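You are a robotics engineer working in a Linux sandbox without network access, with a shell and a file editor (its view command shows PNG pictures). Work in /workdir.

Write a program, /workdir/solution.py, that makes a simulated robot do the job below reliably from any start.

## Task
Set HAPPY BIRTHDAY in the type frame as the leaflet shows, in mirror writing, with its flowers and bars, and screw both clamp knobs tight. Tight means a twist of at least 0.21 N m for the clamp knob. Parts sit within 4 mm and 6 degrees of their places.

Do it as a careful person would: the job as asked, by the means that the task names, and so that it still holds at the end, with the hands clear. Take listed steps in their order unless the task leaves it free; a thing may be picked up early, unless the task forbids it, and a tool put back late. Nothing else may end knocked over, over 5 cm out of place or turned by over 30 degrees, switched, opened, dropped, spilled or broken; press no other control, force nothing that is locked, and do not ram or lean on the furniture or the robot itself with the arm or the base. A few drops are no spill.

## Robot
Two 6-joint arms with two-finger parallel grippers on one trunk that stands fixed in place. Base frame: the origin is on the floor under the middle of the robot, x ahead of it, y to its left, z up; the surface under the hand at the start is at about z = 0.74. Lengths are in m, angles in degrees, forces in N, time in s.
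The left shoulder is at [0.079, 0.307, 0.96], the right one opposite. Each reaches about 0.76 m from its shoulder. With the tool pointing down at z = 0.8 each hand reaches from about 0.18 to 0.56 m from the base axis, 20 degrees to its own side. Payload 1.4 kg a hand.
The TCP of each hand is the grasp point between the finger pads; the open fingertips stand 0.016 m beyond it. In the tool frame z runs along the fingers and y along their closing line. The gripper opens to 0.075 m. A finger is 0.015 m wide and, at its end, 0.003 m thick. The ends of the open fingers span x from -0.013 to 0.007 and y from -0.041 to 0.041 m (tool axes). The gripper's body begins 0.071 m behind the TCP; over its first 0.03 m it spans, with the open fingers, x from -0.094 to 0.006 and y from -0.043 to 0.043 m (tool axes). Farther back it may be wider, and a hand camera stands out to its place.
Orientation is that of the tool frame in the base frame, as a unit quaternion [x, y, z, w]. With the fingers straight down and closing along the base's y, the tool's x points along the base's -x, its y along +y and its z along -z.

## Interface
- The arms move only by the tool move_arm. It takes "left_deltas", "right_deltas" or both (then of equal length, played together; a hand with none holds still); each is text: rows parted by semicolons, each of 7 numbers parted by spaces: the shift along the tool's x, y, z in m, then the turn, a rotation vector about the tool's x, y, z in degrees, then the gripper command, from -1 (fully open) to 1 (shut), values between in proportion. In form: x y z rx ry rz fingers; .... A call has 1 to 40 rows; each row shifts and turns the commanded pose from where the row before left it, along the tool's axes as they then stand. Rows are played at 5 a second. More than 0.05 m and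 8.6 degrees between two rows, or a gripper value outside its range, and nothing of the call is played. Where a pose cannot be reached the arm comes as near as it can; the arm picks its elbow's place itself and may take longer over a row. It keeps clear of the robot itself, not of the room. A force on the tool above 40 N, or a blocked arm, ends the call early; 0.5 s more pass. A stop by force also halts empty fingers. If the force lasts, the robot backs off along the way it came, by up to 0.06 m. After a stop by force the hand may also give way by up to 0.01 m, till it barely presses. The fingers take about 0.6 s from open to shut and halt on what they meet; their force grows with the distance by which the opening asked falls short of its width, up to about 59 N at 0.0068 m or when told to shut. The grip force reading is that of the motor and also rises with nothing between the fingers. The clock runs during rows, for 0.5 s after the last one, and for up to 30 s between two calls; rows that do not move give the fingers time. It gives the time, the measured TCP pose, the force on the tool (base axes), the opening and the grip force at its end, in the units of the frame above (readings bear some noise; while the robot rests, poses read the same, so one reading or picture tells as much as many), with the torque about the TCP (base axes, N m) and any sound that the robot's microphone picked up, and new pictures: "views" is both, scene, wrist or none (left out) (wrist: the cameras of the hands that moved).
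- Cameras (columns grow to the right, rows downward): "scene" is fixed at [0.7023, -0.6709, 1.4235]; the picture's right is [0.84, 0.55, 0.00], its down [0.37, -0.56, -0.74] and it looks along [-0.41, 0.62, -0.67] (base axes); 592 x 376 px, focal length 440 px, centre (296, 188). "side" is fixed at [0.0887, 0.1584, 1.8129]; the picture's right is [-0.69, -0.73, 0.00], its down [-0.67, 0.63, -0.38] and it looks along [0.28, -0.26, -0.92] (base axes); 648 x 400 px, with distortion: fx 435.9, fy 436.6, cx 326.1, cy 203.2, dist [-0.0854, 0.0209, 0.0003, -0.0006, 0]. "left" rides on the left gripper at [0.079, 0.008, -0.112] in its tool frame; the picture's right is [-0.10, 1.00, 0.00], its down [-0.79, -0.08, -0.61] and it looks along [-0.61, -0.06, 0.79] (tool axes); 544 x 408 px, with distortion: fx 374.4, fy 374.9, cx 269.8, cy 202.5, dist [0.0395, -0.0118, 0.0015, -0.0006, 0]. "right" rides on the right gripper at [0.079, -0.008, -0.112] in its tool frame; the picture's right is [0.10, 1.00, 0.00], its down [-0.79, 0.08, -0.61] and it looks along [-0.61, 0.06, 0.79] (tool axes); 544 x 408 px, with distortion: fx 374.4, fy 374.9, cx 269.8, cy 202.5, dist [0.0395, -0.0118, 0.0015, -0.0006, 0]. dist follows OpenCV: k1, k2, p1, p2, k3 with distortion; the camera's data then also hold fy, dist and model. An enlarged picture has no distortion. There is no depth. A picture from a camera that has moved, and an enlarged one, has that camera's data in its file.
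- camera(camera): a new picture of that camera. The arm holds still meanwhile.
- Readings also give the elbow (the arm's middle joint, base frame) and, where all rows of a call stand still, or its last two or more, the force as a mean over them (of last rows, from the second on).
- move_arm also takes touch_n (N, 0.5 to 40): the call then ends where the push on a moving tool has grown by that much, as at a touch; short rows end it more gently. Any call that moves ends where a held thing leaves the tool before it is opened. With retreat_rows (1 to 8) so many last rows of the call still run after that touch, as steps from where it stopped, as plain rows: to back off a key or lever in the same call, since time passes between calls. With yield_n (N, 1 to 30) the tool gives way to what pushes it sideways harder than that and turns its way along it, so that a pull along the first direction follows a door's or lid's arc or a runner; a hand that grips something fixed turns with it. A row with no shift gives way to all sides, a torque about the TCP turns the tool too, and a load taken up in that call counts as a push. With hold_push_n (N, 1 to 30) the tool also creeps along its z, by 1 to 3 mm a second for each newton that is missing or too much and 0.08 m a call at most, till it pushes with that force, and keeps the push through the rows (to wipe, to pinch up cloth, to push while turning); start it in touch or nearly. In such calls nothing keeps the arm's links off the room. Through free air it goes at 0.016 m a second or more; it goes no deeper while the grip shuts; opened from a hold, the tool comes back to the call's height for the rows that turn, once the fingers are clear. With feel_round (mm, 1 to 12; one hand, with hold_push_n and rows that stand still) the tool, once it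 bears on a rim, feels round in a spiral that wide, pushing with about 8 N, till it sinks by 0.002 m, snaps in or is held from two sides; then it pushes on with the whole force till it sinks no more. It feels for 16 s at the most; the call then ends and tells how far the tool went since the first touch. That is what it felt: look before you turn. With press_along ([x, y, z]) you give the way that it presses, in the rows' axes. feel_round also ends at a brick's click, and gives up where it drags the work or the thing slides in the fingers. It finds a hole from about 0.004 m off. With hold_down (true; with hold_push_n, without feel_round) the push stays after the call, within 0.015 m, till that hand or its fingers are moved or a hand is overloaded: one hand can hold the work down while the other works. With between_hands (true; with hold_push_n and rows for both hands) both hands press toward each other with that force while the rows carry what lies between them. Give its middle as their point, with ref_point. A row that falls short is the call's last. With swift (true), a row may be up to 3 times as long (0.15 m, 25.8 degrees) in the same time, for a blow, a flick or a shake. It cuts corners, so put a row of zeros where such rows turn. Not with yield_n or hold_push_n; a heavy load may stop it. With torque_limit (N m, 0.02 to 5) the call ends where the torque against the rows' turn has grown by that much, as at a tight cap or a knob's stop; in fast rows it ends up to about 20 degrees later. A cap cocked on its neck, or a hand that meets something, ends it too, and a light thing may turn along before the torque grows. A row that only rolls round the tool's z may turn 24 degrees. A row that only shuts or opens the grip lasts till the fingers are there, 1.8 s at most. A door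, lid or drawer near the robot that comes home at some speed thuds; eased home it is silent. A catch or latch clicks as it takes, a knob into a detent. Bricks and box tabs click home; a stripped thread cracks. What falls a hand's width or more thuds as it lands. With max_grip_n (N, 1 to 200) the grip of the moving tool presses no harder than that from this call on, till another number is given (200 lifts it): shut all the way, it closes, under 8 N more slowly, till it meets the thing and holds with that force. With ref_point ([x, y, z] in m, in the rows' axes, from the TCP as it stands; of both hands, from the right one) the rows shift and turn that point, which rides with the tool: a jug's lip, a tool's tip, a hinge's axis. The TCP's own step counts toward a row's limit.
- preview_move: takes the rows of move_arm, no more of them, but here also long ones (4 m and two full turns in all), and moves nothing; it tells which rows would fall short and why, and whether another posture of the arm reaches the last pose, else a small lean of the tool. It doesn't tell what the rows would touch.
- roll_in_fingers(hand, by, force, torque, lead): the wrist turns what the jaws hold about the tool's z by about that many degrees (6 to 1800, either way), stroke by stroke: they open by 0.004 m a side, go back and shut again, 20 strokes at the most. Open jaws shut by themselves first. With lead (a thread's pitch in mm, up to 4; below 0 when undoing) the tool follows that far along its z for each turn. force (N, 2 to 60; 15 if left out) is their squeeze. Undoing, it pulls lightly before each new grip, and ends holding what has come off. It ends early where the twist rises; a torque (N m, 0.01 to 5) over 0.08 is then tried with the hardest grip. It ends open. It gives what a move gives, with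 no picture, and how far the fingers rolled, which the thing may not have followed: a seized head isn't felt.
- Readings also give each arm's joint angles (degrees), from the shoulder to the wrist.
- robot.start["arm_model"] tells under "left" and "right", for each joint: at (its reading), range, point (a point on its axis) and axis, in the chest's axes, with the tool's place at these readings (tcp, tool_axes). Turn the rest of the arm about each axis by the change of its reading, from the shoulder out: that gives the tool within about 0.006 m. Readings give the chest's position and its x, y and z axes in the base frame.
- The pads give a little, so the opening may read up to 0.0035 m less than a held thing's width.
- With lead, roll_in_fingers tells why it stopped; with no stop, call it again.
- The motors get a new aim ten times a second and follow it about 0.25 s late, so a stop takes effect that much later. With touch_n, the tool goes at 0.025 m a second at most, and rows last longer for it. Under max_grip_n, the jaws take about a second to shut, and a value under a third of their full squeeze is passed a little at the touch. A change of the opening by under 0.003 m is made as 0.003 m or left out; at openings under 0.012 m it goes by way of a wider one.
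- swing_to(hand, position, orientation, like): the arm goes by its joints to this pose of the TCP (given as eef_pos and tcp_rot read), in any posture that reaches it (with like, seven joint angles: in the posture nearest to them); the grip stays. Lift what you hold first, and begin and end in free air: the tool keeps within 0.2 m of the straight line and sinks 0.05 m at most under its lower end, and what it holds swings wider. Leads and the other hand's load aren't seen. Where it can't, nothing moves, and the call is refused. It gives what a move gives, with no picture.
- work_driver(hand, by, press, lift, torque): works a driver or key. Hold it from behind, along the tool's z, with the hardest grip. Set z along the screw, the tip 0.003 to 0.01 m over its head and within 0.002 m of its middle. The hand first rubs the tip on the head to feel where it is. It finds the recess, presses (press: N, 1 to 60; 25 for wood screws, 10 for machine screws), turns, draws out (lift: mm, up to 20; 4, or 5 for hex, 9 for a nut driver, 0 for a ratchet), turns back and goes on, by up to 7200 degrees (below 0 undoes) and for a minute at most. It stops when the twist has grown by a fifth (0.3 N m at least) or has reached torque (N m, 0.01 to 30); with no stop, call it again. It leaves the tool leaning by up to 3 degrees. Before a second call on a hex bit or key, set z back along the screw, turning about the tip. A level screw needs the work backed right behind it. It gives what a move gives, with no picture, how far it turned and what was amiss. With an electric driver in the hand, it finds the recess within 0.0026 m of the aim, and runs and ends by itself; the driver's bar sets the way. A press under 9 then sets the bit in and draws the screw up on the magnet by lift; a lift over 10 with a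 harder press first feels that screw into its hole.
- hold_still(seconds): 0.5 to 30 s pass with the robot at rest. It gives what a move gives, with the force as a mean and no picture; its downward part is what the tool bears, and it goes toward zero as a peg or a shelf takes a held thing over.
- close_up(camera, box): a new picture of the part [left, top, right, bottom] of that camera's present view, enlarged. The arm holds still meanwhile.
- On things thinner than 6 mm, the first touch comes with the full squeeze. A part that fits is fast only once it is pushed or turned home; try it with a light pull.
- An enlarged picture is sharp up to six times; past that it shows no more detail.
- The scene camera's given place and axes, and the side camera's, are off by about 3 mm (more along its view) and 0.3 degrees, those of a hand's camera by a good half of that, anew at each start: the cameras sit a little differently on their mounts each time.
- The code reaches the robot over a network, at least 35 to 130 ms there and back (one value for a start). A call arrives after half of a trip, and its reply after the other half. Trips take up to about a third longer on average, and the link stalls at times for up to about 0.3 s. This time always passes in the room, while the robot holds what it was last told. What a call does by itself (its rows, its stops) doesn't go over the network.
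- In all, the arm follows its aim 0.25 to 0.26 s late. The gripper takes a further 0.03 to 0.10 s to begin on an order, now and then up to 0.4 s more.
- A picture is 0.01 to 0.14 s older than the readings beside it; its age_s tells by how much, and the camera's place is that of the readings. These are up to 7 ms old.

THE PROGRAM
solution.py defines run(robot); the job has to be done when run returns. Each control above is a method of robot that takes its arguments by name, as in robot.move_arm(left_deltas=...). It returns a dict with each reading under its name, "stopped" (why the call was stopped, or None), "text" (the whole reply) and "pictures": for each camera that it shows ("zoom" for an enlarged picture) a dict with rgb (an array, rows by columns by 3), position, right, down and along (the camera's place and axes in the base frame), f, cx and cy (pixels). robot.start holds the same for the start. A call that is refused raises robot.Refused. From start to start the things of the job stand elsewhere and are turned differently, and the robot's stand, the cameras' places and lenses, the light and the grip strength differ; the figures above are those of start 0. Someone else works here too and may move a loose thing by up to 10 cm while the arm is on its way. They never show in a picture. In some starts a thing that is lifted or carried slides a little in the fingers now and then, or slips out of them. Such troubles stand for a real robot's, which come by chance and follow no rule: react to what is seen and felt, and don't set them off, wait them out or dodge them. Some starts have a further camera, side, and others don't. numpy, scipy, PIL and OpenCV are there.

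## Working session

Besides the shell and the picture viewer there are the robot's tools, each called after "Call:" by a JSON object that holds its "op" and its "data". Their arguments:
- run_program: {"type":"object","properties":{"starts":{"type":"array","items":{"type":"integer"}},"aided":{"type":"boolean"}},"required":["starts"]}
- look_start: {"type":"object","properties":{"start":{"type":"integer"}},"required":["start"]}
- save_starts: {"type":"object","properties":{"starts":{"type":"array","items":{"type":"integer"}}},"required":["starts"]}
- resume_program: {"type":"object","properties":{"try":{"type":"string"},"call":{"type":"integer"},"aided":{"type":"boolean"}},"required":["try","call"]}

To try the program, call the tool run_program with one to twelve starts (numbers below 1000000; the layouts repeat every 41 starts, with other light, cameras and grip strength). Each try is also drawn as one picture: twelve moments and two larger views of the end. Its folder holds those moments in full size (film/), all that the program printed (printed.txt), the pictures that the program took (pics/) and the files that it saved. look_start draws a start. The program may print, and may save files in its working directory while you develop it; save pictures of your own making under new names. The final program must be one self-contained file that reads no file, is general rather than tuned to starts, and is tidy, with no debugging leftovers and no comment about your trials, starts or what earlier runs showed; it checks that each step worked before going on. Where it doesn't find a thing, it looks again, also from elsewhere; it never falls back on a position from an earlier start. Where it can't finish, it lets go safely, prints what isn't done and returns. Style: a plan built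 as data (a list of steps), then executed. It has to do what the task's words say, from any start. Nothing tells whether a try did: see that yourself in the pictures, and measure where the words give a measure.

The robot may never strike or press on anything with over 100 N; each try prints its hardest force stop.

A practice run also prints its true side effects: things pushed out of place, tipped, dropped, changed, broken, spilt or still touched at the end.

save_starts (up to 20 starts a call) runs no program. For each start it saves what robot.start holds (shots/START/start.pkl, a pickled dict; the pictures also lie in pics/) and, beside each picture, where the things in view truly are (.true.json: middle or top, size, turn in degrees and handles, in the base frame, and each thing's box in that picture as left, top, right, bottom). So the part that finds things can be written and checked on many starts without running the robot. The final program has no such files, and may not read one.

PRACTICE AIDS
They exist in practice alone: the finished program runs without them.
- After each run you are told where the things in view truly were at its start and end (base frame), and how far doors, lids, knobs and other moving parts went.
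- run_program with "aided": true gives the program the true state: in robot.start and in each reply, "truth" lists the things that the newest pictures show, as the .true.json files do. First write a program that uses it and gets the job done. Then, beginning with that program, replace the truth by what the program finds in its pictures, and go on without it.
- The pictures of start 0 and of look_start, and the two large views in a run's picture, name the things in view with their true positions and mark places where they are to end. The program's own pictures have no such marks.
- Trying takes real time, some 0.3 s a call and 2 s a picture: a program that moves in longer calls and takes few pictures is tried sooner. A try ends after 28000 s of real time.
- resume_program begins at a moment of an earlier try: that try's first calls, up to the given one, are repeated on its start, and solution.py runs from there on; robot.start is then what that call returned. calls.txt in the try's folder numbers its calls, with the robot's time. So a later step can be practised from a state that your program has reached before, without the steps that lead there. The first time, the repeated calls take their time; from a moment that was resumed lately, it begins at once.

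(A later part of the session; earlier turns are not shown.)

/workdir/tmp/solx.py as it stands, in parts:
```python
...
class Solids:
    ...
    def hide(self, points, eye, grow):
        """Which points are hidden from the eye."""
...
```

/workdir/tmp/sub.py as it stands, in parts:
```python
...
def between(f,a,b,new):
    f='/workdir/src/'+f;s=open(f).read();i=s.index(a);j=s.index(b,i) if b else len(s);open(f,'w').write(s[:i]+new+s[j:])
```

```bash
cd /workdir; sed -n 331,620p src/g_job.py
```

```text
                self.make(move, True) if move else self.bring_in(thing, None)
            finally:
                world.remove(thing)
        raise Trouble(f'the {kind} does not come upright')

    def let_go(self):
        """After trouble: lift the hands clear, and lay down on the table whatever they still hold."""
        self.arms[self.busy].command_known = False
        for arm in self.arms.values():
            if arm.dropped:
                self.lost_at[arm.dropped] = arm.tool[:3, 3]
                self.fallen, arm.dropped = self.fallen + [arm.dropped] * (arm.dropped not in self.fallen), None
            if arm.held:
                arm.fingers(0)
            elif arm.width > 6 * MM and not arm.opening:
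                arm.fingers(arm.width + 10 * MM)
            arm.rise()
            thing = arm.held
            if thing and (not self.lay_down(arm) or thing.kind in self.fallen):
                self.world.remove(thing)
                self.fallen += [thing.kind] * (thing.kind not in self.fallen)

    def recover(self):
        self.let_go()
        while self.fallen:
            self.rescue(self.fallen[0])
            self.fallen.pop(0)

    # The steps.

    def find_frame(self):
        """Find the frame and the leaflet behind it, from well above the table."""
        for arm in self.arms.values():
            arm.swing(ik(arm.hand, arm.home()))
        for x, y, yaw, hand in itertools.product((0.38, 0.3), (0.17, 0.06), (60, 30), SIDE):
            arm = self.take_turn(hand)
            arm.opening = 0.0
            arm.travel(downward([x, y * SIDE[hand], 0.93], -yaw * DEG * SIDE[hand], -5 * DEG))
            self.look(arm)
            if self.world.frame_guess is not None:
                break
        else:
            raise Trouble('the type frame was not found')
        frame, found = self.world.frame_guess, []
        for hand, lean in ((arm.hand, 35), *itertools.product(SIDE, (45, 25))):
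            arm = self.take_turn(hand)
            arm.travel(downward([frame[0, 3] - 0.06, frame[1, 3] + 0.06 * SIDE[hand], 0.98], -15 * DEG * SIDE[hand], lean * DEG))
            self.look(arm)
            found.append(find_leaflet(arm.view, frame))
            if found[-1][0] > 0.55:
                break
        self.world.easel = EASEL.at(max(found, key=lambda entry: entry[0])[1])
        for _ in range(8):
            if self.world.frame is None:
                points = apply(self.world.frame_guess, grid([-0.08, 0, 0.08], [-0.1, 0, 0.1], [BED]))
                self.scan(points, self.dice.uniform(0.5, 1, len(points)), (0.27, 0.38))
        if self.world.frame is None:
            raise Trouble('the type frame was not seen clearly')
        self.log('frame', self.world.frame.T[:3, 3], 'easel', [(m, T[:2, 3], heading(T)) for m, T in found])

    def find_parts(self):
        self.search(lambda: not self.world.lacking(), most=20)
        self.world.found_at = [thing.T[:2, 3] for thing in self.world.things]

    def fetch_far_parts(self):
        """While the frame is empty the hand can reach low over it: bring in the parts that lie behind it."""
        world, planner = self.world, self.planner
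        for _ in range(24):
            far = [thing for kind in STOCK for thing in world.loose(kind) if world.in_frame(thing.T)[0, 3] > 0 and planner.takeable(thing) > 6]
            if not far:
                break
            thing = far[0]
            self.bring_in(thing, planner.cheapest(planner.rough_moves(thing), None))
            self.search(lambda: thing.sure or not world.lacking()[thing.kind], self.lost_at[thing.kind], 4)

    def set_part(self, name, kind, seat, place):
        """Bring a part into its seat in the frame and make sure that it lies flat there."""
        arm = self.take_for(kind, seat)
        thing, thing.placed, thing.place = arm.held, True, place
        if not self.put(arm, seat) or thing.shape.radius > 0.05:
            T = self.inspect([thing])[thing]
            lift = None if T is None else apply(self.world.in_frame(T), thing.shape.corners[thing.shape.corners[:, 2] == 0])[:, 2].max() - BED
            self.log('  inspected', lift, (offset(self.world.frame.T @ seat.home, thing.T) / spread(1, 1)).round(1))
            if T is None or lift > 4.5 * MM:
                self.world.remove(thing)
                self.fallen.append(kind)
                raise Trouble(f'the {kind} does not lie flat in the frame')
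        self.parts[name] = thing

    def outline(self, name):
        """A part's corners, in the frame's axes."""
        thing = self.parts[name]
        return apply(self.world.in_frame(thing.T), thing.shape.corners)

    def lay_bar(self, row, x):
        """Lay a spacing bar at x, or as far short of it as the arms need."""
        if row:
            face = min(self.outline(name)[:, 0].min() for name in self.parts) - BAR[1] / 2
            seats = [bar_seat(face, gap * MM, 0) for gap in (5, 8, 11, 14, 17, 20) if face - gap * MM > -0.035 or gap == 5]
        else:
            seats = [bar_seat(x, 4.5 * MM, 13.5 * MM)] + [bar_seat(x, gap * MM, 0) for gap in (12, 20, 28)]
        costs = [self.planner.seat_cost('bar', seat) + (3 if row else 4) * k for k, seat in enumerate(seats)]
        self.log('bar seats', costs)
        self.set_part(('bar', row), 'bar', seats[np.argmin(costs)], flat(x, 0, np.pi / 2, BED))

    def set_block(self, row, k, x, y):
        kind, bar = ROWS[row][k], self.world.in_frame(self.parts['bar', row].T)
        face = bar[0, 3] + (y - bar[1, 3]) * bar[0, 0] / bar[1, 0] - BAR[1] / 2
        backed = face > x + DEPTH / 2 - 4 * MM
        gap = max(0, self.outline((row, k - 1))[:, 1].max() - (y - WIDTH[kind] / 2)) if k else 0
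        height = 13 if k == len(ROWS[row]) - 1 else 6 if k else 4
        seat = block_seat(face - DEPTH / 2, y, gap + 4 * MM, height * MM, (16 if backed else 13) * MM)
        self.set_part((row, k), kind, seat, flat(x, y, -np.pi / 2, BED))

    def shortfall(self, name):
        """How far a part lies short of its place toward the far rail, at its worst corner."""
        thing = self.parts[name]
        return apply(thing.place, thing.shape.corners)[:, 0].min() - self.outline(name)[:, 0].min()

    def push_up(self, names, allowed):
        """Push those of these parts that lie short toward the far rail, with all that is before them."""
        for _ in range(2 * len(names) + 3):
            name = max(names, key=self.shortfall)
            thing, corners = self.parts[name], self.outline(name)
            self.log('short', [round(self.shortfall(n) / MM, 1) for n in names])
            if self.shortfall(name) < allowed:
                return
            y = corners[:, 1].mean()
            if thing.kind == 'bar':
                y += np.clip(8 * (corners[corners[:, 1] < y, 0].min() - corners[corners[:, 1] > y, 0].min()), -0.04, 0.04)
            home = apply(thing.place, thing.shape.corners)[:, 0].min()
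            moved = {t: (self.world.frame.T @ t.place - t.T)[:3, 3] * X for t in self.parts.values() if t is thing or t.place[0, 3] > home + 0.02}
            self.push([corners[:, 0].min() - 11 * MM, y, BED + 7 * MM], [home + 4 * MM, y, BED + 7 * MM], moved)
            self.inspect([thing])
        raise Trouble('the type does not close up')

    def lay_clamp(self, x):
        self.set_part('clamp', 'clamp', clamp_seat(x), flat(x, 0, np.pi / 2, BED))

    def roll(self, arm, stud, tool, yaws, heights, **options):
        """Turn the hand about a stud, from the first of these headings and heights of the knob to the second."""
        n = int(abs(yaws[1] - yaws[0]) / (7.5 * DEG)) + 3
        arm.follow([self.world.angles_for(arm.hand, self.world.frame.T @ flat(*stud, np.interp(s, (0, 1), yaws), np.interp(s, (0, 1), heights)) @ tool)
                    for s in eased(n)], **options)

    def start_knob(self, k):
        """Press a knob onto its stud and turn it till a light pull shows that the thread has caught."""
        world, stud = self.world, STUDS[k]
        arm = self.take_for('knob', knob_seat(stud))
        for aside in grid([0, -1, 1], [0, -1, 1])[[0, 0, 1, 2, 3, 6, 0]] * 1.2 * MM:
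            yaws = self.planner.swivel(arm.hand, stud, inv(arm.grasp))
            seat = knob_seat(stud + aside, yaws[0])
            self.lower(arm, seat, np.array([0.6, 0.6, 1.5, 1, 1, 4]))
            self.log('knob pressed', np.array(yaws) / DEG, world.in_frame(arm.tool @ arm.grasp)[:3, 3] / MM)
            self.roll(arm, stud, inv(arm.grasp), yaws, [seat.touch[0][2, 3]] * 2, touching=True)
            low = arm.tool
            arm.glide(shift(7 * MM * Z) @ low, pace=3 * MM, touching=True)
            self.log('knob pulled', world.in_frame(low @ arm.grasp)[:3, 3] / MM, (arm.tool - low)[:3, 3] / MM, arm.reply[arm.hand + '_contact_force'])
            if (arm.tool - low)[2, 3] < 3 * MM and world.in_frame(low @ arm.grasp)[2, 3] < STUD_TOP - MM:
                thing, thing.placed, thing.T = arm.held, True, world.frame.T @ flat(*stud, 0, STUD_TOP - 5 * MM)
                arm.glide(low, pace=3 * MM, touching=True, rest=0)
                arm.fingers(2 * (KNOB_RADIUS + seat.release))
                self.parts['knob', k] = world.add(thing, np.r_[0.3 * MM, 0.3 * MM, 1.5 * MM, LYING_FLAT[3:5], DEG])
                return
        raise Trouble('the knob does not catch on its stud')

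    def grip_knob(self, arm, k, tool, yaw, force, look):
        """Take hold of a knob on its stud with the hand at this heading; return the knob's height."""
        world, stud, thing = self.world, STUDS[k], self.parts['knob', k]
        height, opening = world.in_frame(thing.T)[2, 3], 2 * KNOB_RADIUS + 12 * MM
        goal = world.frame.T @ flat(*stud, yaw, height) @ tool
        now = world.in_frame(arm.tool @ inv(tool))
        if arm.opening > 2 * KNOB_RADIUS and np.linalg.norm(now[:3, 3] - [*stud, height]) < 0.01 and now[2, 2] > np.cos(4 * DEG):
            arm.opening = opening
            self.roll(arm, stud, tool, (yaw + 0.3 - (yaw + 0.3 - heading(now)) % (2 * np.pi), yaw), [height] * 2, rest=1)
        else:
            arm.rise()
            arm.opening = opening
            arm.travel(arm.above(goal))
            self.look(arm)
            arm.glide(goal)
        if look:
            seen = thing in self.look(arm)
            height = max(POST_TOP, world.in_frame(thing.T)[2, 3])
            self.log('  knob seen', seen, (world.in_frame(thing.T)[:3, 3] / MM).round(1))
        miss = arm.settle(world.frame.T @ flat(*stud, yaw, height) @ tool, np.array([1.8, 1.8, 1.8, 2, 2, 5]) * spread(1, 1), TIP)
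        arm.fingers(0, max_grip_n=force)
        self.log('  knob grip', miss, arm.width)
        if abs(arm.width - 2 * KNOB_RADIUS) > 3 * MM:
            raise Trouble('the fingers did not close on the knob')
        return height

    def tighten_knob(self, k):
        """Run a knob down stroke by stroke till it resists; then draw it up in small steps with the full grip, reading the twist."""
        world, stud, thing = self.world, STUDS[k], self.parts['knob', k]
        options = [(cost + SWITCH_COST * (hand != self.busy), hand, grip.T) for hand in SIDE
                   for cost, grip in zip(self.planner.final_grips(hand, thing, knob_seat(stud)), GRIPS['knob'])]
        _, hand, tool = min(options, key=lambda option: option[0])
        arm, (first, last), resists = self.take_turn(hand), self.planner.swivel(hand, stud, tool), False
        for count in range(int(8 * 2 * np.pi / (first - last)) + 5):
            height = self.grip_knob(arm, k, tool, first, 200 if resists else 35, resists or count % 2 == 0)
            yaws, twists = np.arange(first, max(last, first - 70 * DEG), -4 * DEG) if resists else np.linspace(first, last, 4), [0]
            for step in zip(yaws, yaws[1:]):
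                self.roll(arm, stud, tool, step, [height - 0.5 * MM] * 2, touching=True, rest=0)
                twists.append(arm.reply[hand + '_ft_torque'][2])
                if min(twists[-2:]) > FULL_TWIST if resists else twists[-1] > RUNNING_TWIST:
                    break
            self.log('stroke', resists, round(height / MM, 1), np.array([first, step[1]]) / DEG, twists[1:], arm.width)
            arm.fingers(2 * KNOB_RADIUS + 12 * MM)
            if resists and max(map(min, twists, twists[1:])) > TIGHT_TWIST and height < KNOB_SEATED + 2 * MM:
                return arm.rise()
            thing.T = shift(-min(PITCH * (first - step[1]) / (2 * np.pi), height - POST_TOP) * Z) @ thing.T
            world.cov[world.slots[thing][2], world.slots[thing][2]] += (0.4 * MM) ** 2
            resists = max(twists) > RUNNING_TWIST
        raise Trouble('the knob does not come tight')

    def proof_read(self):
        """See that every part lies flat in its place."""
        parts = {thing for thing in self.parts.values() if thing.place is not None}
        for thing in parts:
            self.world.loosen(thing, 1, 0.7 * MM / thing.shape.radius / DEG)
        unseen, views = {thing for thing in parts if thing.kind in WIDTH}, []
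        while unseen and len(views) < 4:
            points = np.array([thing.middle for thing in unseen])
            views.append(self.scan(points, np.ones(len(points)), (0.2, 0.28), views))
            unseen -= views[-1].things
        misses = {thing: offset(thing.place, self.world.in_frame(thing.T)) for thing in parts}
        self.log('proof', [(thing.kind, *(misses[thing][[0, 1, 5]] / [MM, MM, DEG]).round(1)) for thing in parts if np.linalg.norm(misses[thing][:2]) > 1.5 * MM], [t.kind for t in unseen])
        for thing, miss in misses.items():
            if thing in unseen or np.linalg.norm(miss[:3]) > 4 * MM or abs(miss[5]) > 6 * DEG:
                raise Trouble(f'the {thing.kind} is not in its place')

    def finish(self):
        for arm in self.arms.values():
            arm.park()


def make_plan():
    """The steps, each as its description, its method and that method's arguments."""
    steps = [('find the type frame', Typesetter.find_frame, ()), ('find the parts', Typesetter.find_parts, ()),
             ('fetch the parts behind the frame', Typesetter.fetch_far_parts, ())]
    x = INSIDE[0]
    for row, text in enumerate(ROWS):
        steps.append((f'lay spacing bar {row + 1}', Typesetter.lay_bar, (row, x - BAR[1] / 2)))
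        if row:
            steps.append(('close up the first row', Typesetter.push_up, ([('bar', row)], 1.5 * MM)))
        x, y = x - BAR[1] - DEPTH, -INSIDE[1]
        for k, kind in enumerate(text):
            steps.append((f'set {kind} of {text}', Typesetter.set_block, (row, k, x + DEPTH / 2, y + WIDTH[kind] / 2)))
            y += WIDTH[kind]
    steps += [('close up the second row', Typesetter.push_up, ([(1, k) for k in range(len(ROWS[1]))], 2 * MM)),
              ('lay the clamp bar', Typesetter.lay_clamp, (x - CLAMP[1] / 2,))]
    for k in range(len(STUDS)):
        steps += [(f'start knob {k + 1} on its stud', Typesetter.start_knob, (k,)), (f'screw knob {k + 1} tight', Typesetter.tighten_knob, (k,))]
    return steps + [('check the forme', Typesetter.proof_read, ()), ('take the hands clear', Typesetter.finish, ())]


PLAN = make_plan()
ATTEMPTS = 7


def carry_out(job, step):
    """Do one step, recovering and trying again after trouble; return the last trouble if it stays undone."""
    _, method, arguments = step
    job.arms[job.busy].command_known, trouble = False, None
    for _ in range(ATTEMPTS):
        try:
            if trouble:
                job.recover()
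            return method(job, *arguments)
        except (Trouble, job.robot.Refused) as error:
            job.log('TROUBLE', step[0], error)
            trouble = error
    return trouble


def run(robot):
    job = Typesetter(robot)
    for k, step in enumerate(PLAN):
        job.log('==', step[0])
        trouble = carry_out(job, step)
        if trouble:
            carry_out(job, ('let go', Typesetter.let_go, ()))
            carry_out(job, PLAN[-1])
            print(f'Stopped: {trouble}. Not done: ' + '; '.join(text for text, _, _ in PLAN[k:]) + '.')
            return
    print('The type is set and both knobs are tight.')
```

```bash
cd /workdir; for f in dev/rec.py dev/ckpt.py dev/drop.py dev/resume.py dev/full.py dev/s.sh dev/build.sh tmp/sub.py tmp/st.py tmp/lg.py dev/again.py; do echo "## $f"; cat $f; done
```

```text
## dev/rec.py

import pickle as _pickle, time as _time, traceback as _tb, os as _os
np.set_printoptions(precision=3,suppress=True,linewidth=200)
def _thin(r):
    return {**r,'pictures':{k:{**p,'rgb':None} for k,p in r.get('pictures',{}).items()}}
class _Rec:
    def __init__(s,robot):
        s._r=robot;s.start=robot.start;s.Refused=robot.Refused;s.n=0;s.clock=0
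        s._f=None if type(robot).__name__=='Fake' else open('log.pkl','wb')
        if s._f: _pickle.dump(_thin(robot.start),s._f)
    def __getattr__(s,name):
        fn=getattr(s._r,name)
        def call(**kw):
            try: r=fn(**kw)
            except s.Refused as e:
                if s._f: _pickle.dump((name,kw,{'refused':str(e)}),s._f)
                s.n+=1;_log(s,'REFUSED',name,str(e)[:200]);raise
            if s._f: _pickle.dump((name,kw,_thin(r)),s._f);s._f.flush()
            s.n+=1;s.clock=r.get('clock',s.clock)
            if r.get('stopped'): _log(s,'STOPPED',name,r['stopped'])
            return r
        return call
_out=None
EASEL_CORNERS=np.array([[x, y, z] for y in (-LEAFLET[0] / 2, LEAFLET[0] / 2) for x, z in ((-0.003, 0), (0.15, 0), (0.15, 0.265))])
_at=Solids.at
def _at2(s,T):
    if s is EASEL: World.easel_T=T
    return _at(s,T)
Solids.at=_at2
def _log(robot,*a):
    global _out
    if _out is None: _out=open('out.txt','w')
    print('%4d %5.0f'%(getattr(robot,'n',0),getattr(robot,'clock',0)),*a,file=_out,flush=True)
Typesetter.log=lambda self,*a:_log(self.robot,*a)
def _overlay(view,items,k=2):
    im=cv2.resize(view.rgb,None,fx=k,fy=k,interpolation=cv2.INTER_CUBIC)
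    edge=cv2.morphologyEx(cv2.resize(view.free,None,fx=k,fy=k),cv2.MORPH_GRADIENT,np.ones((2,2)))>0
    im[edge]=(90,90,255)
    free,view.free=view.free,np.ones_like(view.free)
    for shape,T,col in items:
        e=seen_edges(view,shape,T,Solids([]))
        if len(e[0]):
            for p in view.pixels(apply(T,e[0])): cv2.circle(im,tuple(int(x) for x in ((p+.5)*k-.5)*16),16,col,-1,cv2.LINE_AA,4)
    view.free=free
    return im
_look=Typesetter.look
def _look2(self,arm,*a,**k):
    seen=_look(self,arm,*a,**k);view=arm.view
    items=[(t.shape,t.T,(0,255,0) if t in seen else (255,0,0)) for t in self.world.things if view.detail(t.middle)>.4 and abs(view.pixels(t.middle[None])[0]-view.centre).max()<(700 if t.shape.radius>.05 else 330)]
    if arm.held: items.append((arm.held.shape,arm.tool@arm.grasp,(0,255,255)))
    im=_overlay(view,items)
    if self.world.easel.bodies and hasattr(self.world,'easel_T'):
        for p in view.pixels(apply(self.world.easel_T,outline_points(EASEL_CORNERS,.01))): cv2.circle(im,tuple(int(x) for x in np.clip(p*2,-9,9999)),2,(255,0,255),-1)
    cv2.imwrite('o%04d.jpg'%self.robot.n,im[...,::-1],[cv2.IMWRITE_JPEG_QUALITY,85])
    return seen
Typesetter.look=_look2
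## dev/ckpt.py

import pickle as _pickle, sys as _sys, types as _types
_mod=_sys.modules['solmod']=_types.ModuleType('solmod')
for _k,_v in list(globals().items()):
    if isinstance(_v,type) and _v.__module__==__name__: _v.__module__='solmod';setattr(_mod,_k,_v)
def _save(job,step,name=None):
    st=dict(step=step,n=job.robot.n,start=job.robot.start,job={k:v for k,v in job.__dict__.items() if k not in('robot','arms','planner')},
            arms={h:{k:v for k,v in a.__dict__.items() if k not in('robot','view','reply')} for h,a in job.arms.items()})
    _pickle.dump(st,open(name or 's%04d.pkl'%job.robot.n,'wb'))
def _load(robot,path):
    st=_pickle.load(open(path,'rb'));robot.start=st['start'];robot.n=st['n']
    job=Typesetter(robot);job.__dict__.update(st['job']);job.planner=Planner(job.world)
    for k,v in World().__dict__.items(): job.world.__dict__.setdefault(k,v)
    for h,a in job.arms.items(): a.__dict__.update(st['arms'][h])
    return job,st['step']
_carry=carry_out
def carry_out(job,step):
    if step in PLAN: _save(job,PLAN.index(step))
    return _carry(job,step)
## dev/drop.py

def _truth(job,kind,p):
    r=job.robot.camera(camera='scene')
    key={'*':'flower','bar':'spacing','knob':'knob','clamp':'lock'}.get(kind,'letter '+kind.lower())
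    c=[t for t in r.get('truth',{}).get('things',[]) if key in t['name']] if isinstance(r.get('truth'),dict) else [t for t in r.get('truth',[]) if key in t['name']]
    job.log('   TRUTH',[(t['centre'],t['yaw'],t['tilt']) for t in c])
def drop(job,kind,where,tilt):
    """dev only: take a thing, carry it and open the fingers in the air"""
    w=job.world
    seat={'bar':bar_seat(0,0,0),'knob':knob_seat(STUDS[0]),'clamp':clamp_seat(-.0334)}.get(kind) or block_seat(0,0,0.004,0.006,0)
    arm=job.take_for(kind,seat)
    for _ in range(200):
        R=rot(job.dice.uniform(-1,1)*Z)@rot(tilt*DEG*unit(job.dice.normal(size=3)*[1,1,0]))@arm.tool[:3,:3]
        T=pose(R,[*where,.75]);T=arm.above(T)
        if w.strain(arm.hand,T)<3: break
    else: T=arm.tool
    arm.travel(T);arm.fingers(.07);arm.dropped=kind;job.log('DROPPED',kind,T[:3,3])
    for _ in range(4):
        try: job.recover();break
        except Trouble as e: job.log('TROUBLE',e)
    job.log('FOUND' if job.search(lambda:not w.lacking()[kind],job.lost_at[kind],4) else 'LOST')
## dev/resume.py

def run(robot):
    t0=_time.time();rec=_Rec(robot)
    try:
        job,k=_load(rec,open('/workdir/tmp/resume.txt').read().split()[0])
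        for a in job.arms.values(): a.__dict__.setdefault('dropped',None)
        exec(open('/workdir/tmp/hook.py').read(),globals(),{'job':job,'k':k})
    except Exception: _log(rec,_tb.format_exc());print(_tb.format_exc()[-300:])
    print('%.0f s'%(_time.time()-t0))
def steps(job,a,b):
    for step in PLAN[a:b]:
        job.log('==',step[0])
        t=carry_out(job,step)
        if t: print('stopped',t);return
## dev/full.py

_run=run
def run(robot):
    t0=_time.time();rec=_Rec(robot)
    try: _run(rec)
    except Exception: _log(rec,_tb.format_exc());print(_tb.format_exc()[-300:])
    print('%.0f s'%(_time.time()-t0))
import builtins as _b
def print(*a,**k): _b.print(*a,**k) if k else _b.print(' '.join(map(str,a))[:330 if 'Error' in str(a) else 110])
## dev/s.sh
#!/bin/sh
# compact log: s.sh run [from] [to]
awk -v a=${2:-0} -v b=${3:-99999} '$1>=a && $1<=b' runs/$1/out.txt | grep -vE "${X:-pick (miss|set)|put (miss|set)|  grasp|  width|bar seats}" | sed 's/np.float64//g; s/  */ /g' | cut -c1-${W:-170}
## dev/build.sh
#!/bin/sh
cd /workdir; cat src/*.py "$@" > solution.py; python3 -m pyflakes solution.py 2>/dev/null; python3 -c "import ast;ast.parse(open('solution.py').read())"
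## tmp/sub.py
def sub(f,a,b,n=1):
    f='/workdir/src/'+f;s=open(f).read();assert s.count(a)>=1,(f,a);assert n==0 or s.count(a)==1,('many',f,a);open(f,'w').write(s.replace(a,b))
def between(f,a,b,new):
    f='/workdir/src/'+f;s=open(f).read();i=s.index(a);j=s.index(b,i) if b else len(s);open(f,'w').write(s[:i]+new+s[j:])
## tmp/st.py
import sys,os,time,pickle,shutil
sys.path.insert(0,'/workdir/tmp')
src=''.join(open(f).read() for f in sorted(__import__('glob').glob('/workdir/src/*.py'))+['/workdir/dev/rec.py','/workdir/dev/ckpt.py'])
open('/workdir/tmp/solx.py','w').write(src)
from solx import *
import solx
class R:
    class Refused(Exception): pass
def state(p):
    job,k=solx._load(R(),p);return job
## tmp/lg.py
import pickle,sys
d=sys.argv[1];a,b=int(sys.argv[2]),int(sys.argv[3])
f=open(d+'/log.pkl','rb');pickle.load(f);n=0
while n<b:
    try: name,kw,r=pickle.load(f)
    except EOFError: break
    n+=1
    if n>=a:
        h=next((k[:-7] for k in kw if k.endswith('_deltas')),kw.get('hand',kw.get('camera')))
        rows=kw.get(str(h)+'_deltas','')
        print(n,name,h,rows.count(';')+1,rows[-10:],{k:v for k,v in kw.items() if not k.endswith('deltas') and k not in('position','orientation','like')},*[r.get(k) for k in ('clock',h+'_grip_width',h+'_grip_force',h+'_contact_force',h+'_ft_torque','stopped')])
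## dev/again.py
"""replay a logged run with the present solution.py (or the run's own with -o); output goes to tmp/again"""
import sys,os,pickle,shutil,cv2,glob
class End(BaseException): pass
class Fake:
    replaying=True
    class Refused(Exception): pass
    def __init__(s,d,upto=1e9):
        s.files=sorted(glob.glob(d+'/pics/*.png'),key=lambda f:int(os.path.basename(f).split('_')[0]))
        s.f=open(d+'/log.pkl','rb');s.start=s.fat(pickle.load(s.f));s.k=0;s.upto=upto
    def fat(s,r):
        for name,p in r.get('pictures',{}).items():
            f=next(f for f in s.files if f.endswith('_'+name+'.png'));s.files.remove(f)
            if p['rgb'] is None: p['rgb']=cv2.imread(f)[...,::-1].copy()
        return r
    def __getattr__(s,name):
        def call(**kw):
            if s.k>=s.upto: raise End('upto')
            try: n,k,r=pickle.load(s.f)
            except EOFError: raise End('end of log')
            s.k+=1
            if n!=name or set(k)!=set(kw): raise End('call %d differs: %s %s'%(s.k,n,name))
            if 'refused' in r: raise s.Refused(r['refused'])
            return s.fat(r)
        return call
def again(d,upto=1e9,own=True,patch=None,pics=True):
    d=os.path.abspath(d);src=d+'/solution.py' if own else '/workdir/solution.py'
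    shutil.rmtree('/workdir/tmp/again',ignore_errors=True);os.makedirs('/workdir/tmp/again');shutil.copy(src,'/workdir/tmp/sol_again.py')
    sys.path.insert(0,'/workdir/tmp');sys.modules.pop('sol_again',None);import importlib;importlib.invalidate_caches();import sol_again as S
    os.chdir('/workdir/tmp/again');jobs=[]
    init=S.Typesetter.__init__
    def ini(self,robot): init(self,robot);jobs.append(self)
    S.Typesetter.__init__=ini
    if not pics: S.Typesetter.look=S._look
    if patch: patch(S)
    try: S.run(Fake(d,upto))
    except End as e: print('replay:',e)
    os.chdir('/workdir')
    return S,jobs[0]
if __name__=='__main__': again(sys.argv[1],own='-n' not in sys.argv)
```

```bash
cd /workdir/tmp; cat > e38.py <<'EOF'
from sub import *
between('d_world.py',"        points = points[cv2.erode((seen & (red + yellow > 0.4)","        return points[~self.easel.hide(points, view.eye, 0.02)]",
'''        warm = (seen & (red + yellow > 0.28) & (yellow > 0.04) & (red > 0.08)).astype(np.uint8)
        wide = cv2.dilate(cv2.morphologyEx(warm, cv2.MORPH_OPEN, np.ones((12, 12))), np.ones((5, 5)))
        points = points[cv2.erode(warm, np.ones((2, 2))) > wide]
''')
EOF
python3 e38.py; cd ..; sh dev/build.sh dev/rec.py dev/ckpt.py dev/full.py; grep -n "def wood" -A12 src/d_world.py
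```

```text
356:    def wood(self, view):
357-        """Points on the table where the view shows wood or brass."""
358-        above = view.from_above(TABLE, 5 * MM, 0.15)
359-        if above is None:
360-            return np.zeros((0, 3))
361-        points, colour, seen = above
362-        _, red, yellow = tints(colour)
363-        warm = (seen & (red + yellow > 0.28) & (yellow > 0.04) & (red > 0.08)).astype(np.uint8)
364-        wide = cv2.dilate(cv2.morphologyEx(warm, cv2.MORPH_OPEN, np.ones((12, 12))), np.ones((5, 5)))
365-        points = points[cv2.erode(warm, np.ones((2, 2))) > wide]
366-        return points[~self.easel.hide(points, view.eye, 0.02)]
367-
368-    def strays(self, sightings):
```

Call:
{"op": "run_program", "data": {"starts": [6,11,12,13,14,15]}}

```text
start 6: the program ran to its end; ended at 1612 s after 822 calls; force stops 0; side effects: none; picture: runs/030_start6/film.png
truly, at the start (base frame, m): flower type block middle [0.565, -0.027, 0.752], turned 86.0 degrees; letter h type block middle [0.204, -0.195, 0.752], turned 88.0 degrees; letter a type block middle [0.346, 0.314, 0.752], turned -146.0 degrees; letter p type block middle [0.292, -0.387, 0.752], turned 179.0 degrees; letter p type block middle [0.313, -0.289, 0.752], turned 122.0 degrees; letter y type block middle [0.399, 0.372, 0.752], turned 94.0 degrees; flower type block middle [0.367, 0.224, 0.752], turned 63.0 degrees; letter b type block middle [0.238, 0.27, 0.752], turned -169.0 degrees; letter i type block middle [0.267, -0.037, 0.752], turned 158.0 degrees; letter r type block middle [0.592, 0.36, 0.752], turned 171.0 degrees; letter t type block middle [0.229, 0.021, 0.752], turned -48.0 degrees; letter h type block middle [0.286, 0.331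, 0.752], turned 0.0 degrees; letter d type block middle [0.409, -0.163, 0.752], turned 52.0 degrees; letter a type block middle [0.283, 0.085, 0.752], turned 26.0 degrees; letter y type block middle [0.556, 0.093, 0.752], turned 11.0 degrees; spacing bar middle [0.498, 0.21, 0.747], turned -86.0 degrees
truly, at the end (base frame, m): flower type block middle [0.458, 0.066, 0.758], turned 90.0 degrees; letter h type block middle [0.41, 0.001, 0.758], turned -90.0 degrees; letter a type block middle [0.41, 0.045, 0.758], turned -90.0 degrees; letter p type block middle [0.458, 0.02, 0.758], turned -90.0 degrees; letter p type block middle [0.458, 0.001, 0.758], turned -90.0 degrees; letter y type block middle [0.458, 0.041, 0.758], turned -90.0 degrees; flower type block middle [0.458, -0.068, 0.758], turned -90.0 degrees; letter b type block middle [0.41, -0.072, 0.758], turned -90.0 degrees; letter i type block middle [0.41, -0.056, 0.758], turned -90.0 degrees; letter r type block middle [0.41, -0.039, 0.758], turned -90.0 degrees; letter t type block middle [0.41, -0.019, 0.758], turned -90.0 degrees; letter h type block middle [0.458, -0.044, 0.758], turned -90.0 degrees; letter d type block middle [0.41, 0.022, 0.758], turned -90.0 degrees; letter a type block middle [0.458, -0.021, 0.758], turned -90.0 degrees; letter y type block middle [0.41, 0.069, 0.758], turned -90.0 degrees; spacing bar middle [0.482, 0.0, 0.753], turned -90.0 degrees
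The type is set and both knobs are tight.
1287 s

start 11: the program ran to its end; ended at 1736 s after 923 calls; force stops 0; side effects: none; picture: runs/030_start11/film.png
truly, at the start (base frame, m): flower type block middle [0.395, -0.053, 0.752], turned 85.0 degrees; letter h type block middle [0.35, -0.315, 0.752], turned 27.0 degrees; letter a type block middle [0.493, 0.278, 0.752], turned -36.0 degrees; letter p type block middle [0.393, -0.184, 0.752], turned -144.0 degrees; letter p type block middle [0.252, 0.019, 0.752], turned -116.0 degrees; letter y type block middle [0.281, 0.28, 0.752], turned 51.0 degrees; flower type block middle [0.336, 0.343, 0.752], turned -167.0 degrees; letter b type block middle [0.271, 0.106, 0.752], turned 13.0 degrees; letter i type block middle [0.451, -0.06, 0.752], turned -32.0 degrees; letter r type block middle [0.495, 0.356, 0.752], turned -177.0 degrees; letter t type block middle [0.266, -0.204, 0.752], turned -31.0 degrees; letter h type block middle [0.223, 0.24, 0.752], turned -161.0 degrees; letter d type block middle [0.325, -0.136, 0.752], turned -78.0 degrees; letter a type block middle [0.572, 0.235, 0.752], turned 156.0 degrees; letter y type block middle [0.577, -0.039, 0.752], turned -178.0 degrees; spacing bar middle [0.484, 0.502, 0.747], turned -106.0 degrees
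truly, at the end (base frame, m): flower type block middle [0.458, 0.166, 0.758], turned 90.0 degrees; letter h type block middle [0.458, 0.056, 0.758], turned 90.0 degrees; letter a type block middle [0.458, 0.079, 0.758], turned -90.0 degrees; letter p type block middle [0.458, 0.12, 0.758], turned -90.0 degrees; letter p type block middle [0.458, 0.101, 0.758], turned -90.0 degrees; letter y type block middle [0.458, 0.141, 0.758], turned -90.0 degrees; flower type block middle [0.458, 0.032, 0.758], turned 90.0 degrees; letter b type block middle [0.41, 0.028, 0.758], turned -90.0 degrees; letter i type block middle [0.41, 0.044, 0.758], turned -90.0 degrees; letter r type block middle [0.41, 0.061, 0.758], turned -90.0 degrees; letter t type block middle [0.41, 0.081, 0.758], turned -90.0 degrees; letter h type block middle [0.41, 0.101, 0.758], turned 90.0 degrees; letter d type block middle [0.41, 0.122, 0.758], turned -90.0 degrees; letter a type block middle [0.41, 0.145, 0.758], turned -90.0 degrees; letter y type block middle [0.41, 0.169, 0.758], turned -90.0 degrees; spacing bar middle [0.434, 0.1, 0.753], turned 90.0 degrees
Stopped: the H is not in its place. Not done: check the forme; take the hands clear.
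1404 s

start 12: the program ran to its end; ended at 738 s after 472 calls; force stops 0; side effects: none; picture: runs/030_start12/film.png
truly, at the start (base frame, m): flower type block middle [0.298, -0.29, 0.752], turned 49.0 degrees; letter h type block middle [0.505, -0.138, 0.752], turned -65.0 degrees; letter a type block middle [0.709, 0.298, 0.752], turned 61.0 degrees; letter p type block middle [0.567, 0.089, 0.752], turned -60.0 degrees; letter p type block middle [0.239, 0.059, 0.752], turned -114.0 degrees; letter y type block middle [0.511, 0.213, 0.752], turned -121.0 degrees; flower type block middle [0.271, 0.005, 0.752], turned -162.0 degrees; letter b type block middle [0.338, 0.471, 0.752], turned -43.0 degrees; letter i type block middle [0.286, -0.058, 0.752], turned -177.0 degrees; letter r type block middle [0.316, 0.238, 0.752], turned -75.0 degrees; letter t type block middle [0.286, -0.202, 0.752], turned 109.0 degrees; letter h type block middle [0.478, 0.28, 0.752], turned 126.0 degrees; letter d type block middle [0.565, -0.022, 0.752], turned 135.0 degrees; letter a type block middle [0.433, 0.439, 0.752], turned -45.0 degrees; letter y type block middle [0.395, 0.187, 0.752], turned 84.0 degrees; spacing bar middle [0.564, 0.213, 0.747], turned -88.0 degrees
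truly, at the end (base frame, m): flower type block middle [0.402, 0.114, 0.758], turned 75.0 degrees; letter h type block middle [0.458, 0.006, 0.758], turned 90.0 degrees; letter a type block middle [0.563, 0.355, 0.752], turned 117.0 degrees; letter p type block middle [0.457, 0.07, 0.758], turned -90.0 degrees; letter p type block middle [0.458, 0.051, 0.758], turned -90.0 degrees; letter y type block middle [0.511, 0.213, 0.752], turned -121.0 degrees; flower type block middle [0.458, -0.018, 0.758], turned -90.0 degrees; letter b type block middle [0.338, 0.471, 0.752], turned -43.0 degrees; letter i type block middle [0.286, -0.058, 0.752], turned -177.0 degrees; letter r type block middle [0.316, 0.238, 0.752], turned -75.0 degrees; letter t type block middle [0.286, -0.202, 0.752], turned 109.0 degrees; letter h type block middle [0.482, 0.362, 0.752], turned 127.0 degrees; letter d type block middle [0.565, -0.022, 0.752], turned 135.0 degrees; letter a type block middle [0.458, 0.029, 0.758], turned -90.0 degrees; letter y type block middle [0.437, 0.093, 0.758], turned -66.0 degrees; spacing bar middle [0.359, 0.276, 0.747], turned 90.0 degrees
Stopped: the bar does not get to its place. Not done: lay spacing bar 2; close up the first row; set B of BIRT
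626 s

start 13: the program ran to its end; ended at 1444 s after 776 calls; force stops 0; side effects: none; picture: runs/030_start13/film.png
truly, at the start (base frame, m): flower type block middle [0.596, 0.131, 0.752], turned -32.0 degrees; letter h type block middle [0.283, 0.072, 0.752], turned -79.0 degrees; letter a type block middle [0.296, 0.178, 0.752], turned 41.0 degrees; letter p type block middle [0.347, -0.077, 0.752], turned 99.0 degrees; letter p type block middle [0.402, -0.228, 0.752], turned -48.0 degrees; letter y type block middle [0.597, 0.204, 0.752], turned -157.0 degrees; flower type block middle [0.399, 0.439, 0.752], turned 155.0 degrees; letter b type block middle [0.46, 0.547, 0.752], turned -98.0 degrees; letter i type block middle [0.343, -0.136, 0.752], turned -139.0 degrees; letter r type block middle [0.357, 0.377, 0.752], turned 71.0 degrees; letter h type block middle [0.338, 0.04, 0.752], turned 173.0 degrees; letter d type block middle [0.663, -0.178, 0.752], turned 29.0 degrees; letter a type block middle [0.278, 0.482, 0.752], turned 38.0 degrees; letter y type block middle [0.576, -0.008, 0.752], turned 80.0 degrees; spacing bar middle [0.6, 0.525, 0.747], turned -64.0 degrees; spacing bar middle [0.577, 0.342, 0.747], turned 90.0 degrees
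truly, at the end (base frame, m): flower type block middle [0.508, 0.216, 0.758], turned -90.0 degrees; letter h type block middle [0.508, 0.106, 0.758], turned -90.0 degrees; letter a type block middle [0.508, 0.129, 0.758], turned -90.0 degrees; letter p type block middle [0.508, 0.17, 0.758], turned -90.0 degrees; letter p type block middle [0.508, 0.151, 0.758], turned -90.0 degrees; letter y type block middle [0.508, 0.191, 0.758], turned -90.0 degrees; flower type block middle [0.508, 0.082, 0.758], turned 90.0 degrees; letter b type block middle [0.46, 0.078, 0.758], turned -90.0 degrees; letter i type block middle [0.46, 0.094, 0.758], turned -90.0 degrees; letter r type block middle [0.46, 0.111, 0.758], turned -90.0 degrees; letter t type block middle [0.46, 0.131, 0.758], turned -90.0 degrees; letter h type block middle [0.46, 0.151, 0.758], turned 90.0 degrees; letter d type block middle [0.46, 0.172, 0.758], turned -90.0 degrees; letter a type block middle [0.46, 0.195, 0.758], turned -90.0 degrees; letter y type block middle [0.46, 0.218, 0.758], turned -90.0 degrees; spacing bar middle [0.532, 0.15, 0.753], turned 90.0 degrees
The type is set and both knobs are tight.
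1212 s

start 14: the program ran to its end; ended at 1558 s after 806 calls; force stops 0; side effects: none; picture: runs/030_start14/film.png
truly, at the start (base frame, m): flower type block middle [0.608, -0.391, 0.752], turned 157.0 degrees; letter h type block middle [0.418, -0.211, 0.752], turned 141.0 degrees; letter a type block middle [0.27, -0.025, 0.752], turned -175.0 degrees; letter p type block middle [0.489, -0.406, 0.752], turned -138.0 degrees; letter p type block middle [0.228, -0.216, 0.752], turned 27.0 degrees; letter y type block middle [0.231, 0.105, 0.752], turned -26.0 degrees; flower type block middle [0.279, 0.253, 0.752], turned -9.0 degrees; letter b type block middle [0.465, 0.316, 0.752], turned 41.0 degrees; letter i type block middle [0.223, -0.136, 0.752], turned -66.0 degrees; letter r type block middle [0.31, 0.384, 0.752], turned 111.0 degrees; letter t type block middle [0.227, -0.287, 0.752], turned -66.0 degrees; letter h type block middle [0.307, 0.308, 0.752], turned 174.0 degrees; letter d type block middle [0.444, -0.291, 0.752], turned -5.0 degrees; letter a type block middle [0.58, -0.075, 0.752], turned 85.0 degrees; letter y type block middle [0.583, -0.005, 0.752], turned 118.0 degrees; spacing bar middle [0.542, 0.168, 0.747], turned 175.0 degrees
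truly, at the end (base frame, m): flower type block middle [0.458, -0.118, 0.758], turned -90.0 degrees; letter h type block middle [0.458, -0.094, 0.758], turned -90.0 degrees; letter a type block middle [0.458, -0.071, 0.758], turned -90.0 degrees; letter p type block middle [0.458, -0.049, 0.758], turned -90.0 degrees; letter p type block middle [0.458, -0.03, 0.758], turned -90.0 degrees; letter y type block middle [0.458, -0.009, 0.758], turned -90.0 degrees; flower type block middle [0.458, 0.017, 0.758], turned -90.0 degrees; letter b type block middle [0.41, -0.122, 0.758], turned -90.0 degrees; letter i type block middle [0.41, -0.106, 0.758], turned 90.0 degrees; letter r type block middle [0.41, -0.089, 0.758], turned -90.0 degrees; letter t type block middle [0.41, -0.069, 0.758], turned -90.0 degrees; letter h type block middle [0.41, -0.049, 0.758], turned 90.0 degrees; letter d type block middle [0.41, -0.028, 0.758], turned -90.0 degrees; letter a type block middle [0.41, -0.005, 0.758], turned -90.0 degrees; letter y type block middle [0.41, 0.019, 0.758], turned -90.0 degrees; spacing bar middle [0.482, -0.051, 0.753], turned 90.0 degrees
The type is set and both knobs are tight.
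1320 s

start 15: the program ran to its end; ended at 1614 s after 819 calls; force stops 0; side effects: none; picture: runs/030_start15/film.png
truly, at the start (base frame, m): flower type block middle [0.359, -0.4, 0.752], turned 25.0 degrees; letter h type block middle [0.351, -0.237, 0.752], turned 5.0 degrees; letter a type block middle [0.262, 0.352, 0.752], turned 96.0 degrees; letter p type block middle [0.44, -0.291, 0.752], turned -122.0 degrees; letter p type block middle [0.229, -0.194, 0.752], turned 45.0 degrees; letter y type block middle [0.424, 0.182, 0.752], turned -18.0 degrees; flower type block middle [0.229, 0.211, 0.752], turned -10.0 degrees; letter b type block middle [0.296, 0.079, 0.752], turned 165.0 degrees; letter i type block middle [0.491, -0.32, 0.752], turned 91.0 degrees; letter r type block middle [0.303, 0.283, 0.752], turned -124.0 degrees; letter t type block middle [0.334, -0.156, 0.752], turned 144.0 degrees; letter h type block middle [0.234, 0.084, 0.752], turned -18.0 degrees; letter d type block middle [0.524, -0.167, 0.752], turned 29.0 degrees; letter a type block middle [0.32, 0.207, 0.752], turned -152.0 degrees; letter y type block middle [0.277, -0.018, 0.752], turned 166.0 degrees; spacing bar middle [0.547, 0.113, 0.747], turned 97.0 degrees
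truly, at the end (base frame, m): flower type block middle [0.458, -0.018, 0.758], turned 90.0 degrees; letter h type block middle [0.458, 0.006, 0.758], turned 90.0 degrees; letter a type block middle [0.458, 0.029, 0.758], turned -90.0 degrees; letter p type block middle [0.458, 0.051, 0.758], turned -90.0 degrees; letter p type block middle [0.458, 0.07, 0.758], turned -90.0 degrees; letter y type block middle [0.458, 0.091, 0.758], turned -90.0 degrees; flower type block middle [0.458, 0.117, 0.758], turned -90.0 degrees; letter b type block middle [0.41, -0.022, 0.758], turned -90.0 degrees; letter i type block middle [0.41, -0.006, 0.758], turned -90.0 degrees; letter r type block middle [0.41, 0.011, 0.758], turned -90.0 degrees; letter t type block middle [0.41, 0.031, 0.758], turned -90.0 degrees; letter h type block middle [0.41, 0.051, 0.758], turned -90.0 degrees; letter d type block middle [0.41, 0.072, 0.758], turned -90.0 degrees; letter a type block middle [0.41, 0.095, 0.758], turned -90.0 degrees; letter y type block middle [0.41, 0.119, 0.758], turned -90.0 degrees; spacing bar middle [0.434, 0.05, 0.753], turned 90.0 degrees
Stopped: the H is not in its place. Not done: check the forme; take the hands clear.
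1295 s
```

```bash
cd /workdir; for s in 6 11 13 14 15; do echo "# $s"; grep -E "TROUBLE|proof|STOPPED|REFUSED" runs/030_start$s/out.txt | sed 's/np.float64//g' | cut -c1-200; done; echo "# 12"; W=190 sh dev/s.sh 030_start12 180 | grep -v scan | tail -50
```

```text
# 6
 329   582 TROUBLE set R of BIRTHDAY the R is not where it was
 759  1450 proof [] ['Y', 'P', 'P', 'A', 'H']
 759  1450 TROUBLE check the forme the Y is not in its place
 770  1478 proof [] ['P', 'P', 'A', 'H']
 770  1478 TROUBLE check the forme the P is not in its place
 781  1506 proof [('Y', (-0.3), (1.8), (0.1))] ['P', 'P', 'A', 'H']
 781  1506 TROUBLE check the forme the P is not in its place
 793  1544 proof [('Y', (-0.1), (1.6), (-0.0))] ['P', 'P', 'A', 'H']
 793  1544 TROUBLE check the forme the P is not in its place
 804  1570 proof [] ['P', 'P', 'A', 'H']
 804  1570 TROUBLE check the forme the P is not in its place
 815  1597 proof [] ['P', 'A', 'P']
 815  1597 TROUBLE check the forme the P is not in its place
 819  1602 proof [] []
# 11
 156   297 TROUBLE set P of *HAPPY* the P is not where it was
 523   850 TROUBLE set Y of BIRTHDAY the Y does not lie flat in the frame
 712  1251 TROUBLE screw knob 1 tight the fingers did not close on the knob
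 852  1555 proof [] ['H', 'P', 'P']
 852  1555 TROUBLE check the forme the H is not in its place
 862  1578 proof [] ['H', 'P', 'P']
 862  1578 TROUBLE check the forme the H is not in its place
 872  1597 proof [] ['H', 'P', 'P']
 872  1597 TROUBLE check the forme the H is not in its place
 884  1634 proof [] ['H', 'P', 'P']
 884  1634 TROUBLE check the forme the H is not in its place
 896  1671 proof [] ['H', 'P', 'P']
 896  1671 TROUBLE check the forme the H is not in its place
 906  1691 proof [] ['P', 'H']
 906  1691 TROUBLE check the forme the H is not in its place
 918  1725 proof [] ['P', 'H']
 918  1725 TROUBLE check the forme the H is not in its place
# 13
 244   406 TROUBLE lay spacing bar 2 the bar is not where it was
 747  1374 proof [('P', (-0.1), (2.1), (-0.1))] ['Y', 'P', 'P']
 747  1374 TROUBLE check the forme the P is not in its place
 759  1411 proof [] ['P', 'Y']
 759  1411 TROUBLE check the forme the P is not in its place
 769  1432 proof [] ['Y']
 769  1432 TROUBLE check the forme the Y is not in its place
 773  1438 proof [] []
# 14
 754  1430 proof [] ['P']
 754  1430 TROUBLE check the forme the P is not in its place
 765  1457 proof [] ['P']
 765  1457 TROUBLE check the forme the P is not in its place
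 777  1492 proof [] ['P']
 777  1492 TROUBLE check the forme the P is not in its place
 788  1518 proof [] ['P']
 788  1518 TROUBLE check the forme the P is not in its place
 799  1546 proof [] ['P']
 799  1546 TROUBLE check the forme the P is not in its place
 803  1551 proof [] []
# 15
 633  1143 TROUBLE start knob 2 on its stud the knob does not get to its place
 748  1428 proof [] ['A', 'Y', 'H']
 748  1428 TROUBLE check the forme the H is not in its place
 759  1458 proof [('clamp', (-1.6), (-0.3), (0.7))] ['Y', 'H']
 759  1458 TROUBLE check the forme the H is not in its place
 770  1487 proof [] ['H']
 770  1487 TROUBLE check the forme the H is not in its place
 780  1504 proof [] ['H']
 780  1504 TROUBLE check the forme the H is not in its place
 792  1542 proof [] ['H']
 792  1542 TROUBLE check the forme the H is not in its place
 804  1581 proof [('clamp', (-1.5), (-0.1), (0.6))] ['H']
 804  1581 TROUBLE check the forme the H is not in its place
 814  1604 proof [] ['H']
 814  1604 TROUBLE check the forme the H is not in its place
# 12
 183 304 lies True [-4.2 -3.6 0. -0. 0. 0.1]
 183 304 move P left cost 0.0 direct [0.296 0.047] [-1.794 0. 26.831] [ 0.174 0. -0.985] 0.0479
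 198 325 put down [-0.2 5.3 0.7 0.3 0.4 0.1]
 203 331 lies True [-0.1 0.7 0. -0. -0. -0. ]
 203 331 == set P of *HAPPY*
 203 331 move P left cost 1.3 direct [0.579 0.085] [-9.519 0. 23.799] [ 0.643 0. -0.766] 0.0479
 219 353 put down [ 2.5 5.1 0.5 0.1 -0.2 0.5]
 224 359 lies True [ 0.1 0.5 0. 0. -0. -0.3]
 224 359 == set Y of *HAPPY*
 224 359 move Y left cost 0.0 direct [0.408 0.184] [-1.794 0. 26.831] [ 0.174 0. -0.985] 0.0479
 240 388 put down [-0.5 4.6 0.4 0.3 0.1 0.1]
 245 395 lies True [ 0.1 0.6 0. -0. -0. -0.2]
 245 395 == set * of *HAPPY*
 245 395 move * right cost 1.6 direct [ 0.305 -0.292] [ 7.134 -0. 25.256] [-0.5 0. -0.866] 0.0479
 265 430 put down [-1.8 4.4 3.6 0.5 -0.5 0.2]
 270 436 lies False [-0. 0. 0. 0. -0. 0.]
 272 440 inspected 0.0028329731675123034 [ 0.2 1.1 0. -0. -0. -0. ]
 272 440 == lay spacing bar 2
 272 440 move bar left cost 8.4 direct [0.577 0.209] [-1. 0. 23.] [ 0. 0. -1.] 0.036000000000000004
 277 455 TROUBLE lay spacing bar 2 the bar is not where it was
 282 463 move bar left cost 7.3 direct [0.577 0.209] [-1. 0. 23.] [ 0. 0. -1.] 0.036000000000000004
 304 498 TROUBLE lay spacing bar 2 the bar does not get to its place
 308 502 lay down bar 1.0 [0.375 0.275] [ 0. -0. 1.] [ 0. -0. 1.]
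 313 514 put down [-2.4 -0. 2.1 -0. 0.3 -0. ]
 317 518 lies True [-2.4 -1.8 -0. -0. -0. -0.1]
 317 518 move bar left cost 2.4 direct [0.373 0.273] [-1. 0. 23.] [ 0. 0. -1.] 0.036000000000000004
 334 545 TROUBLE lay spacing bar 2 the bar does not get to its place
 338 549 lay down bar 1.1 [0.4 0.3] [0. 0. 1.] [0. 0. 1.]
 343 558 put down [-1.5 0.1 1.9 -0. 0.3 0. ]
 347 562 lies True [-2. -0. 0. 0. 0. -0.1]
 347 562 move bar left cost 2.3 direct [0.398 0.3 ] [-1. 0. 23.] [ 0. 0. -1.] 0.036000000000000004
 365 588 TROUBLE lay spacing bar 2 the bar does not get to its place
 369 592 lay down bar 0.6 [0.3 0.075] [-0. 0. 1.] [-0. 0. 1.]
 374 600 put down [-1.2 1.5 1.3 0.4 0.3 0. ]
 378 604 lies True [-1.3 2. -0. 0. -0. -0. ]
 378 604 move bar left cost 2.2 direct [0.299 0.077] [-1. 0. 23.] [ 0. 0. -1.] 0.036000000000000004
 395 627 TROUBLE lay spacing bar 2 the bar does not get to its place
 399 632 lay down bar 1.1 [0.475 0.275] [0. 0. 1.] [0. 0. 1.]
 404 641 put down [-0.1 0.2 1.8 -0. 0. 0.1]
 408 645 lies True [-0.3 -0. -0. 0. 0. -0. ]
 408 645 move bar left cost 2.2 direct [0.475 0.275] [-1. 0. 23.] [ 0. 0. -1.] 0.036000000000000004
 425 670 TROUBLE lay spacing bar 2 the bar does not get to its place
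 429 674 lay down bar 1.2 [0.325 0.3 ] [0. 0. 1.] [0. 0. 1.]
 435 685 put down [-1.2 0.3 2.5 0. 0.3 0. ]
 439 689 lies True [-1.4 0.2 -0. 0. 0. -0.1]
 439 689 move bar left cost 2.1 direct [0.324 0.3 ] [-1. 0. 23.] [ 0. 0. -1.] 0.036000000000000004
 456 714 TROUBLE lay spacing bar 2 the bar does not get to its place
 460 718 lay down bar 1.0 [0.375 0.275] [-0. 0. 1.] [-0. 0. 1.]
 465 727 put down [-1.7 -0.5 2.2 -0.1 0.4 -0. ]
 469 731 lies True [-1.4 -0. -0. 0. 0. -0.3]
```

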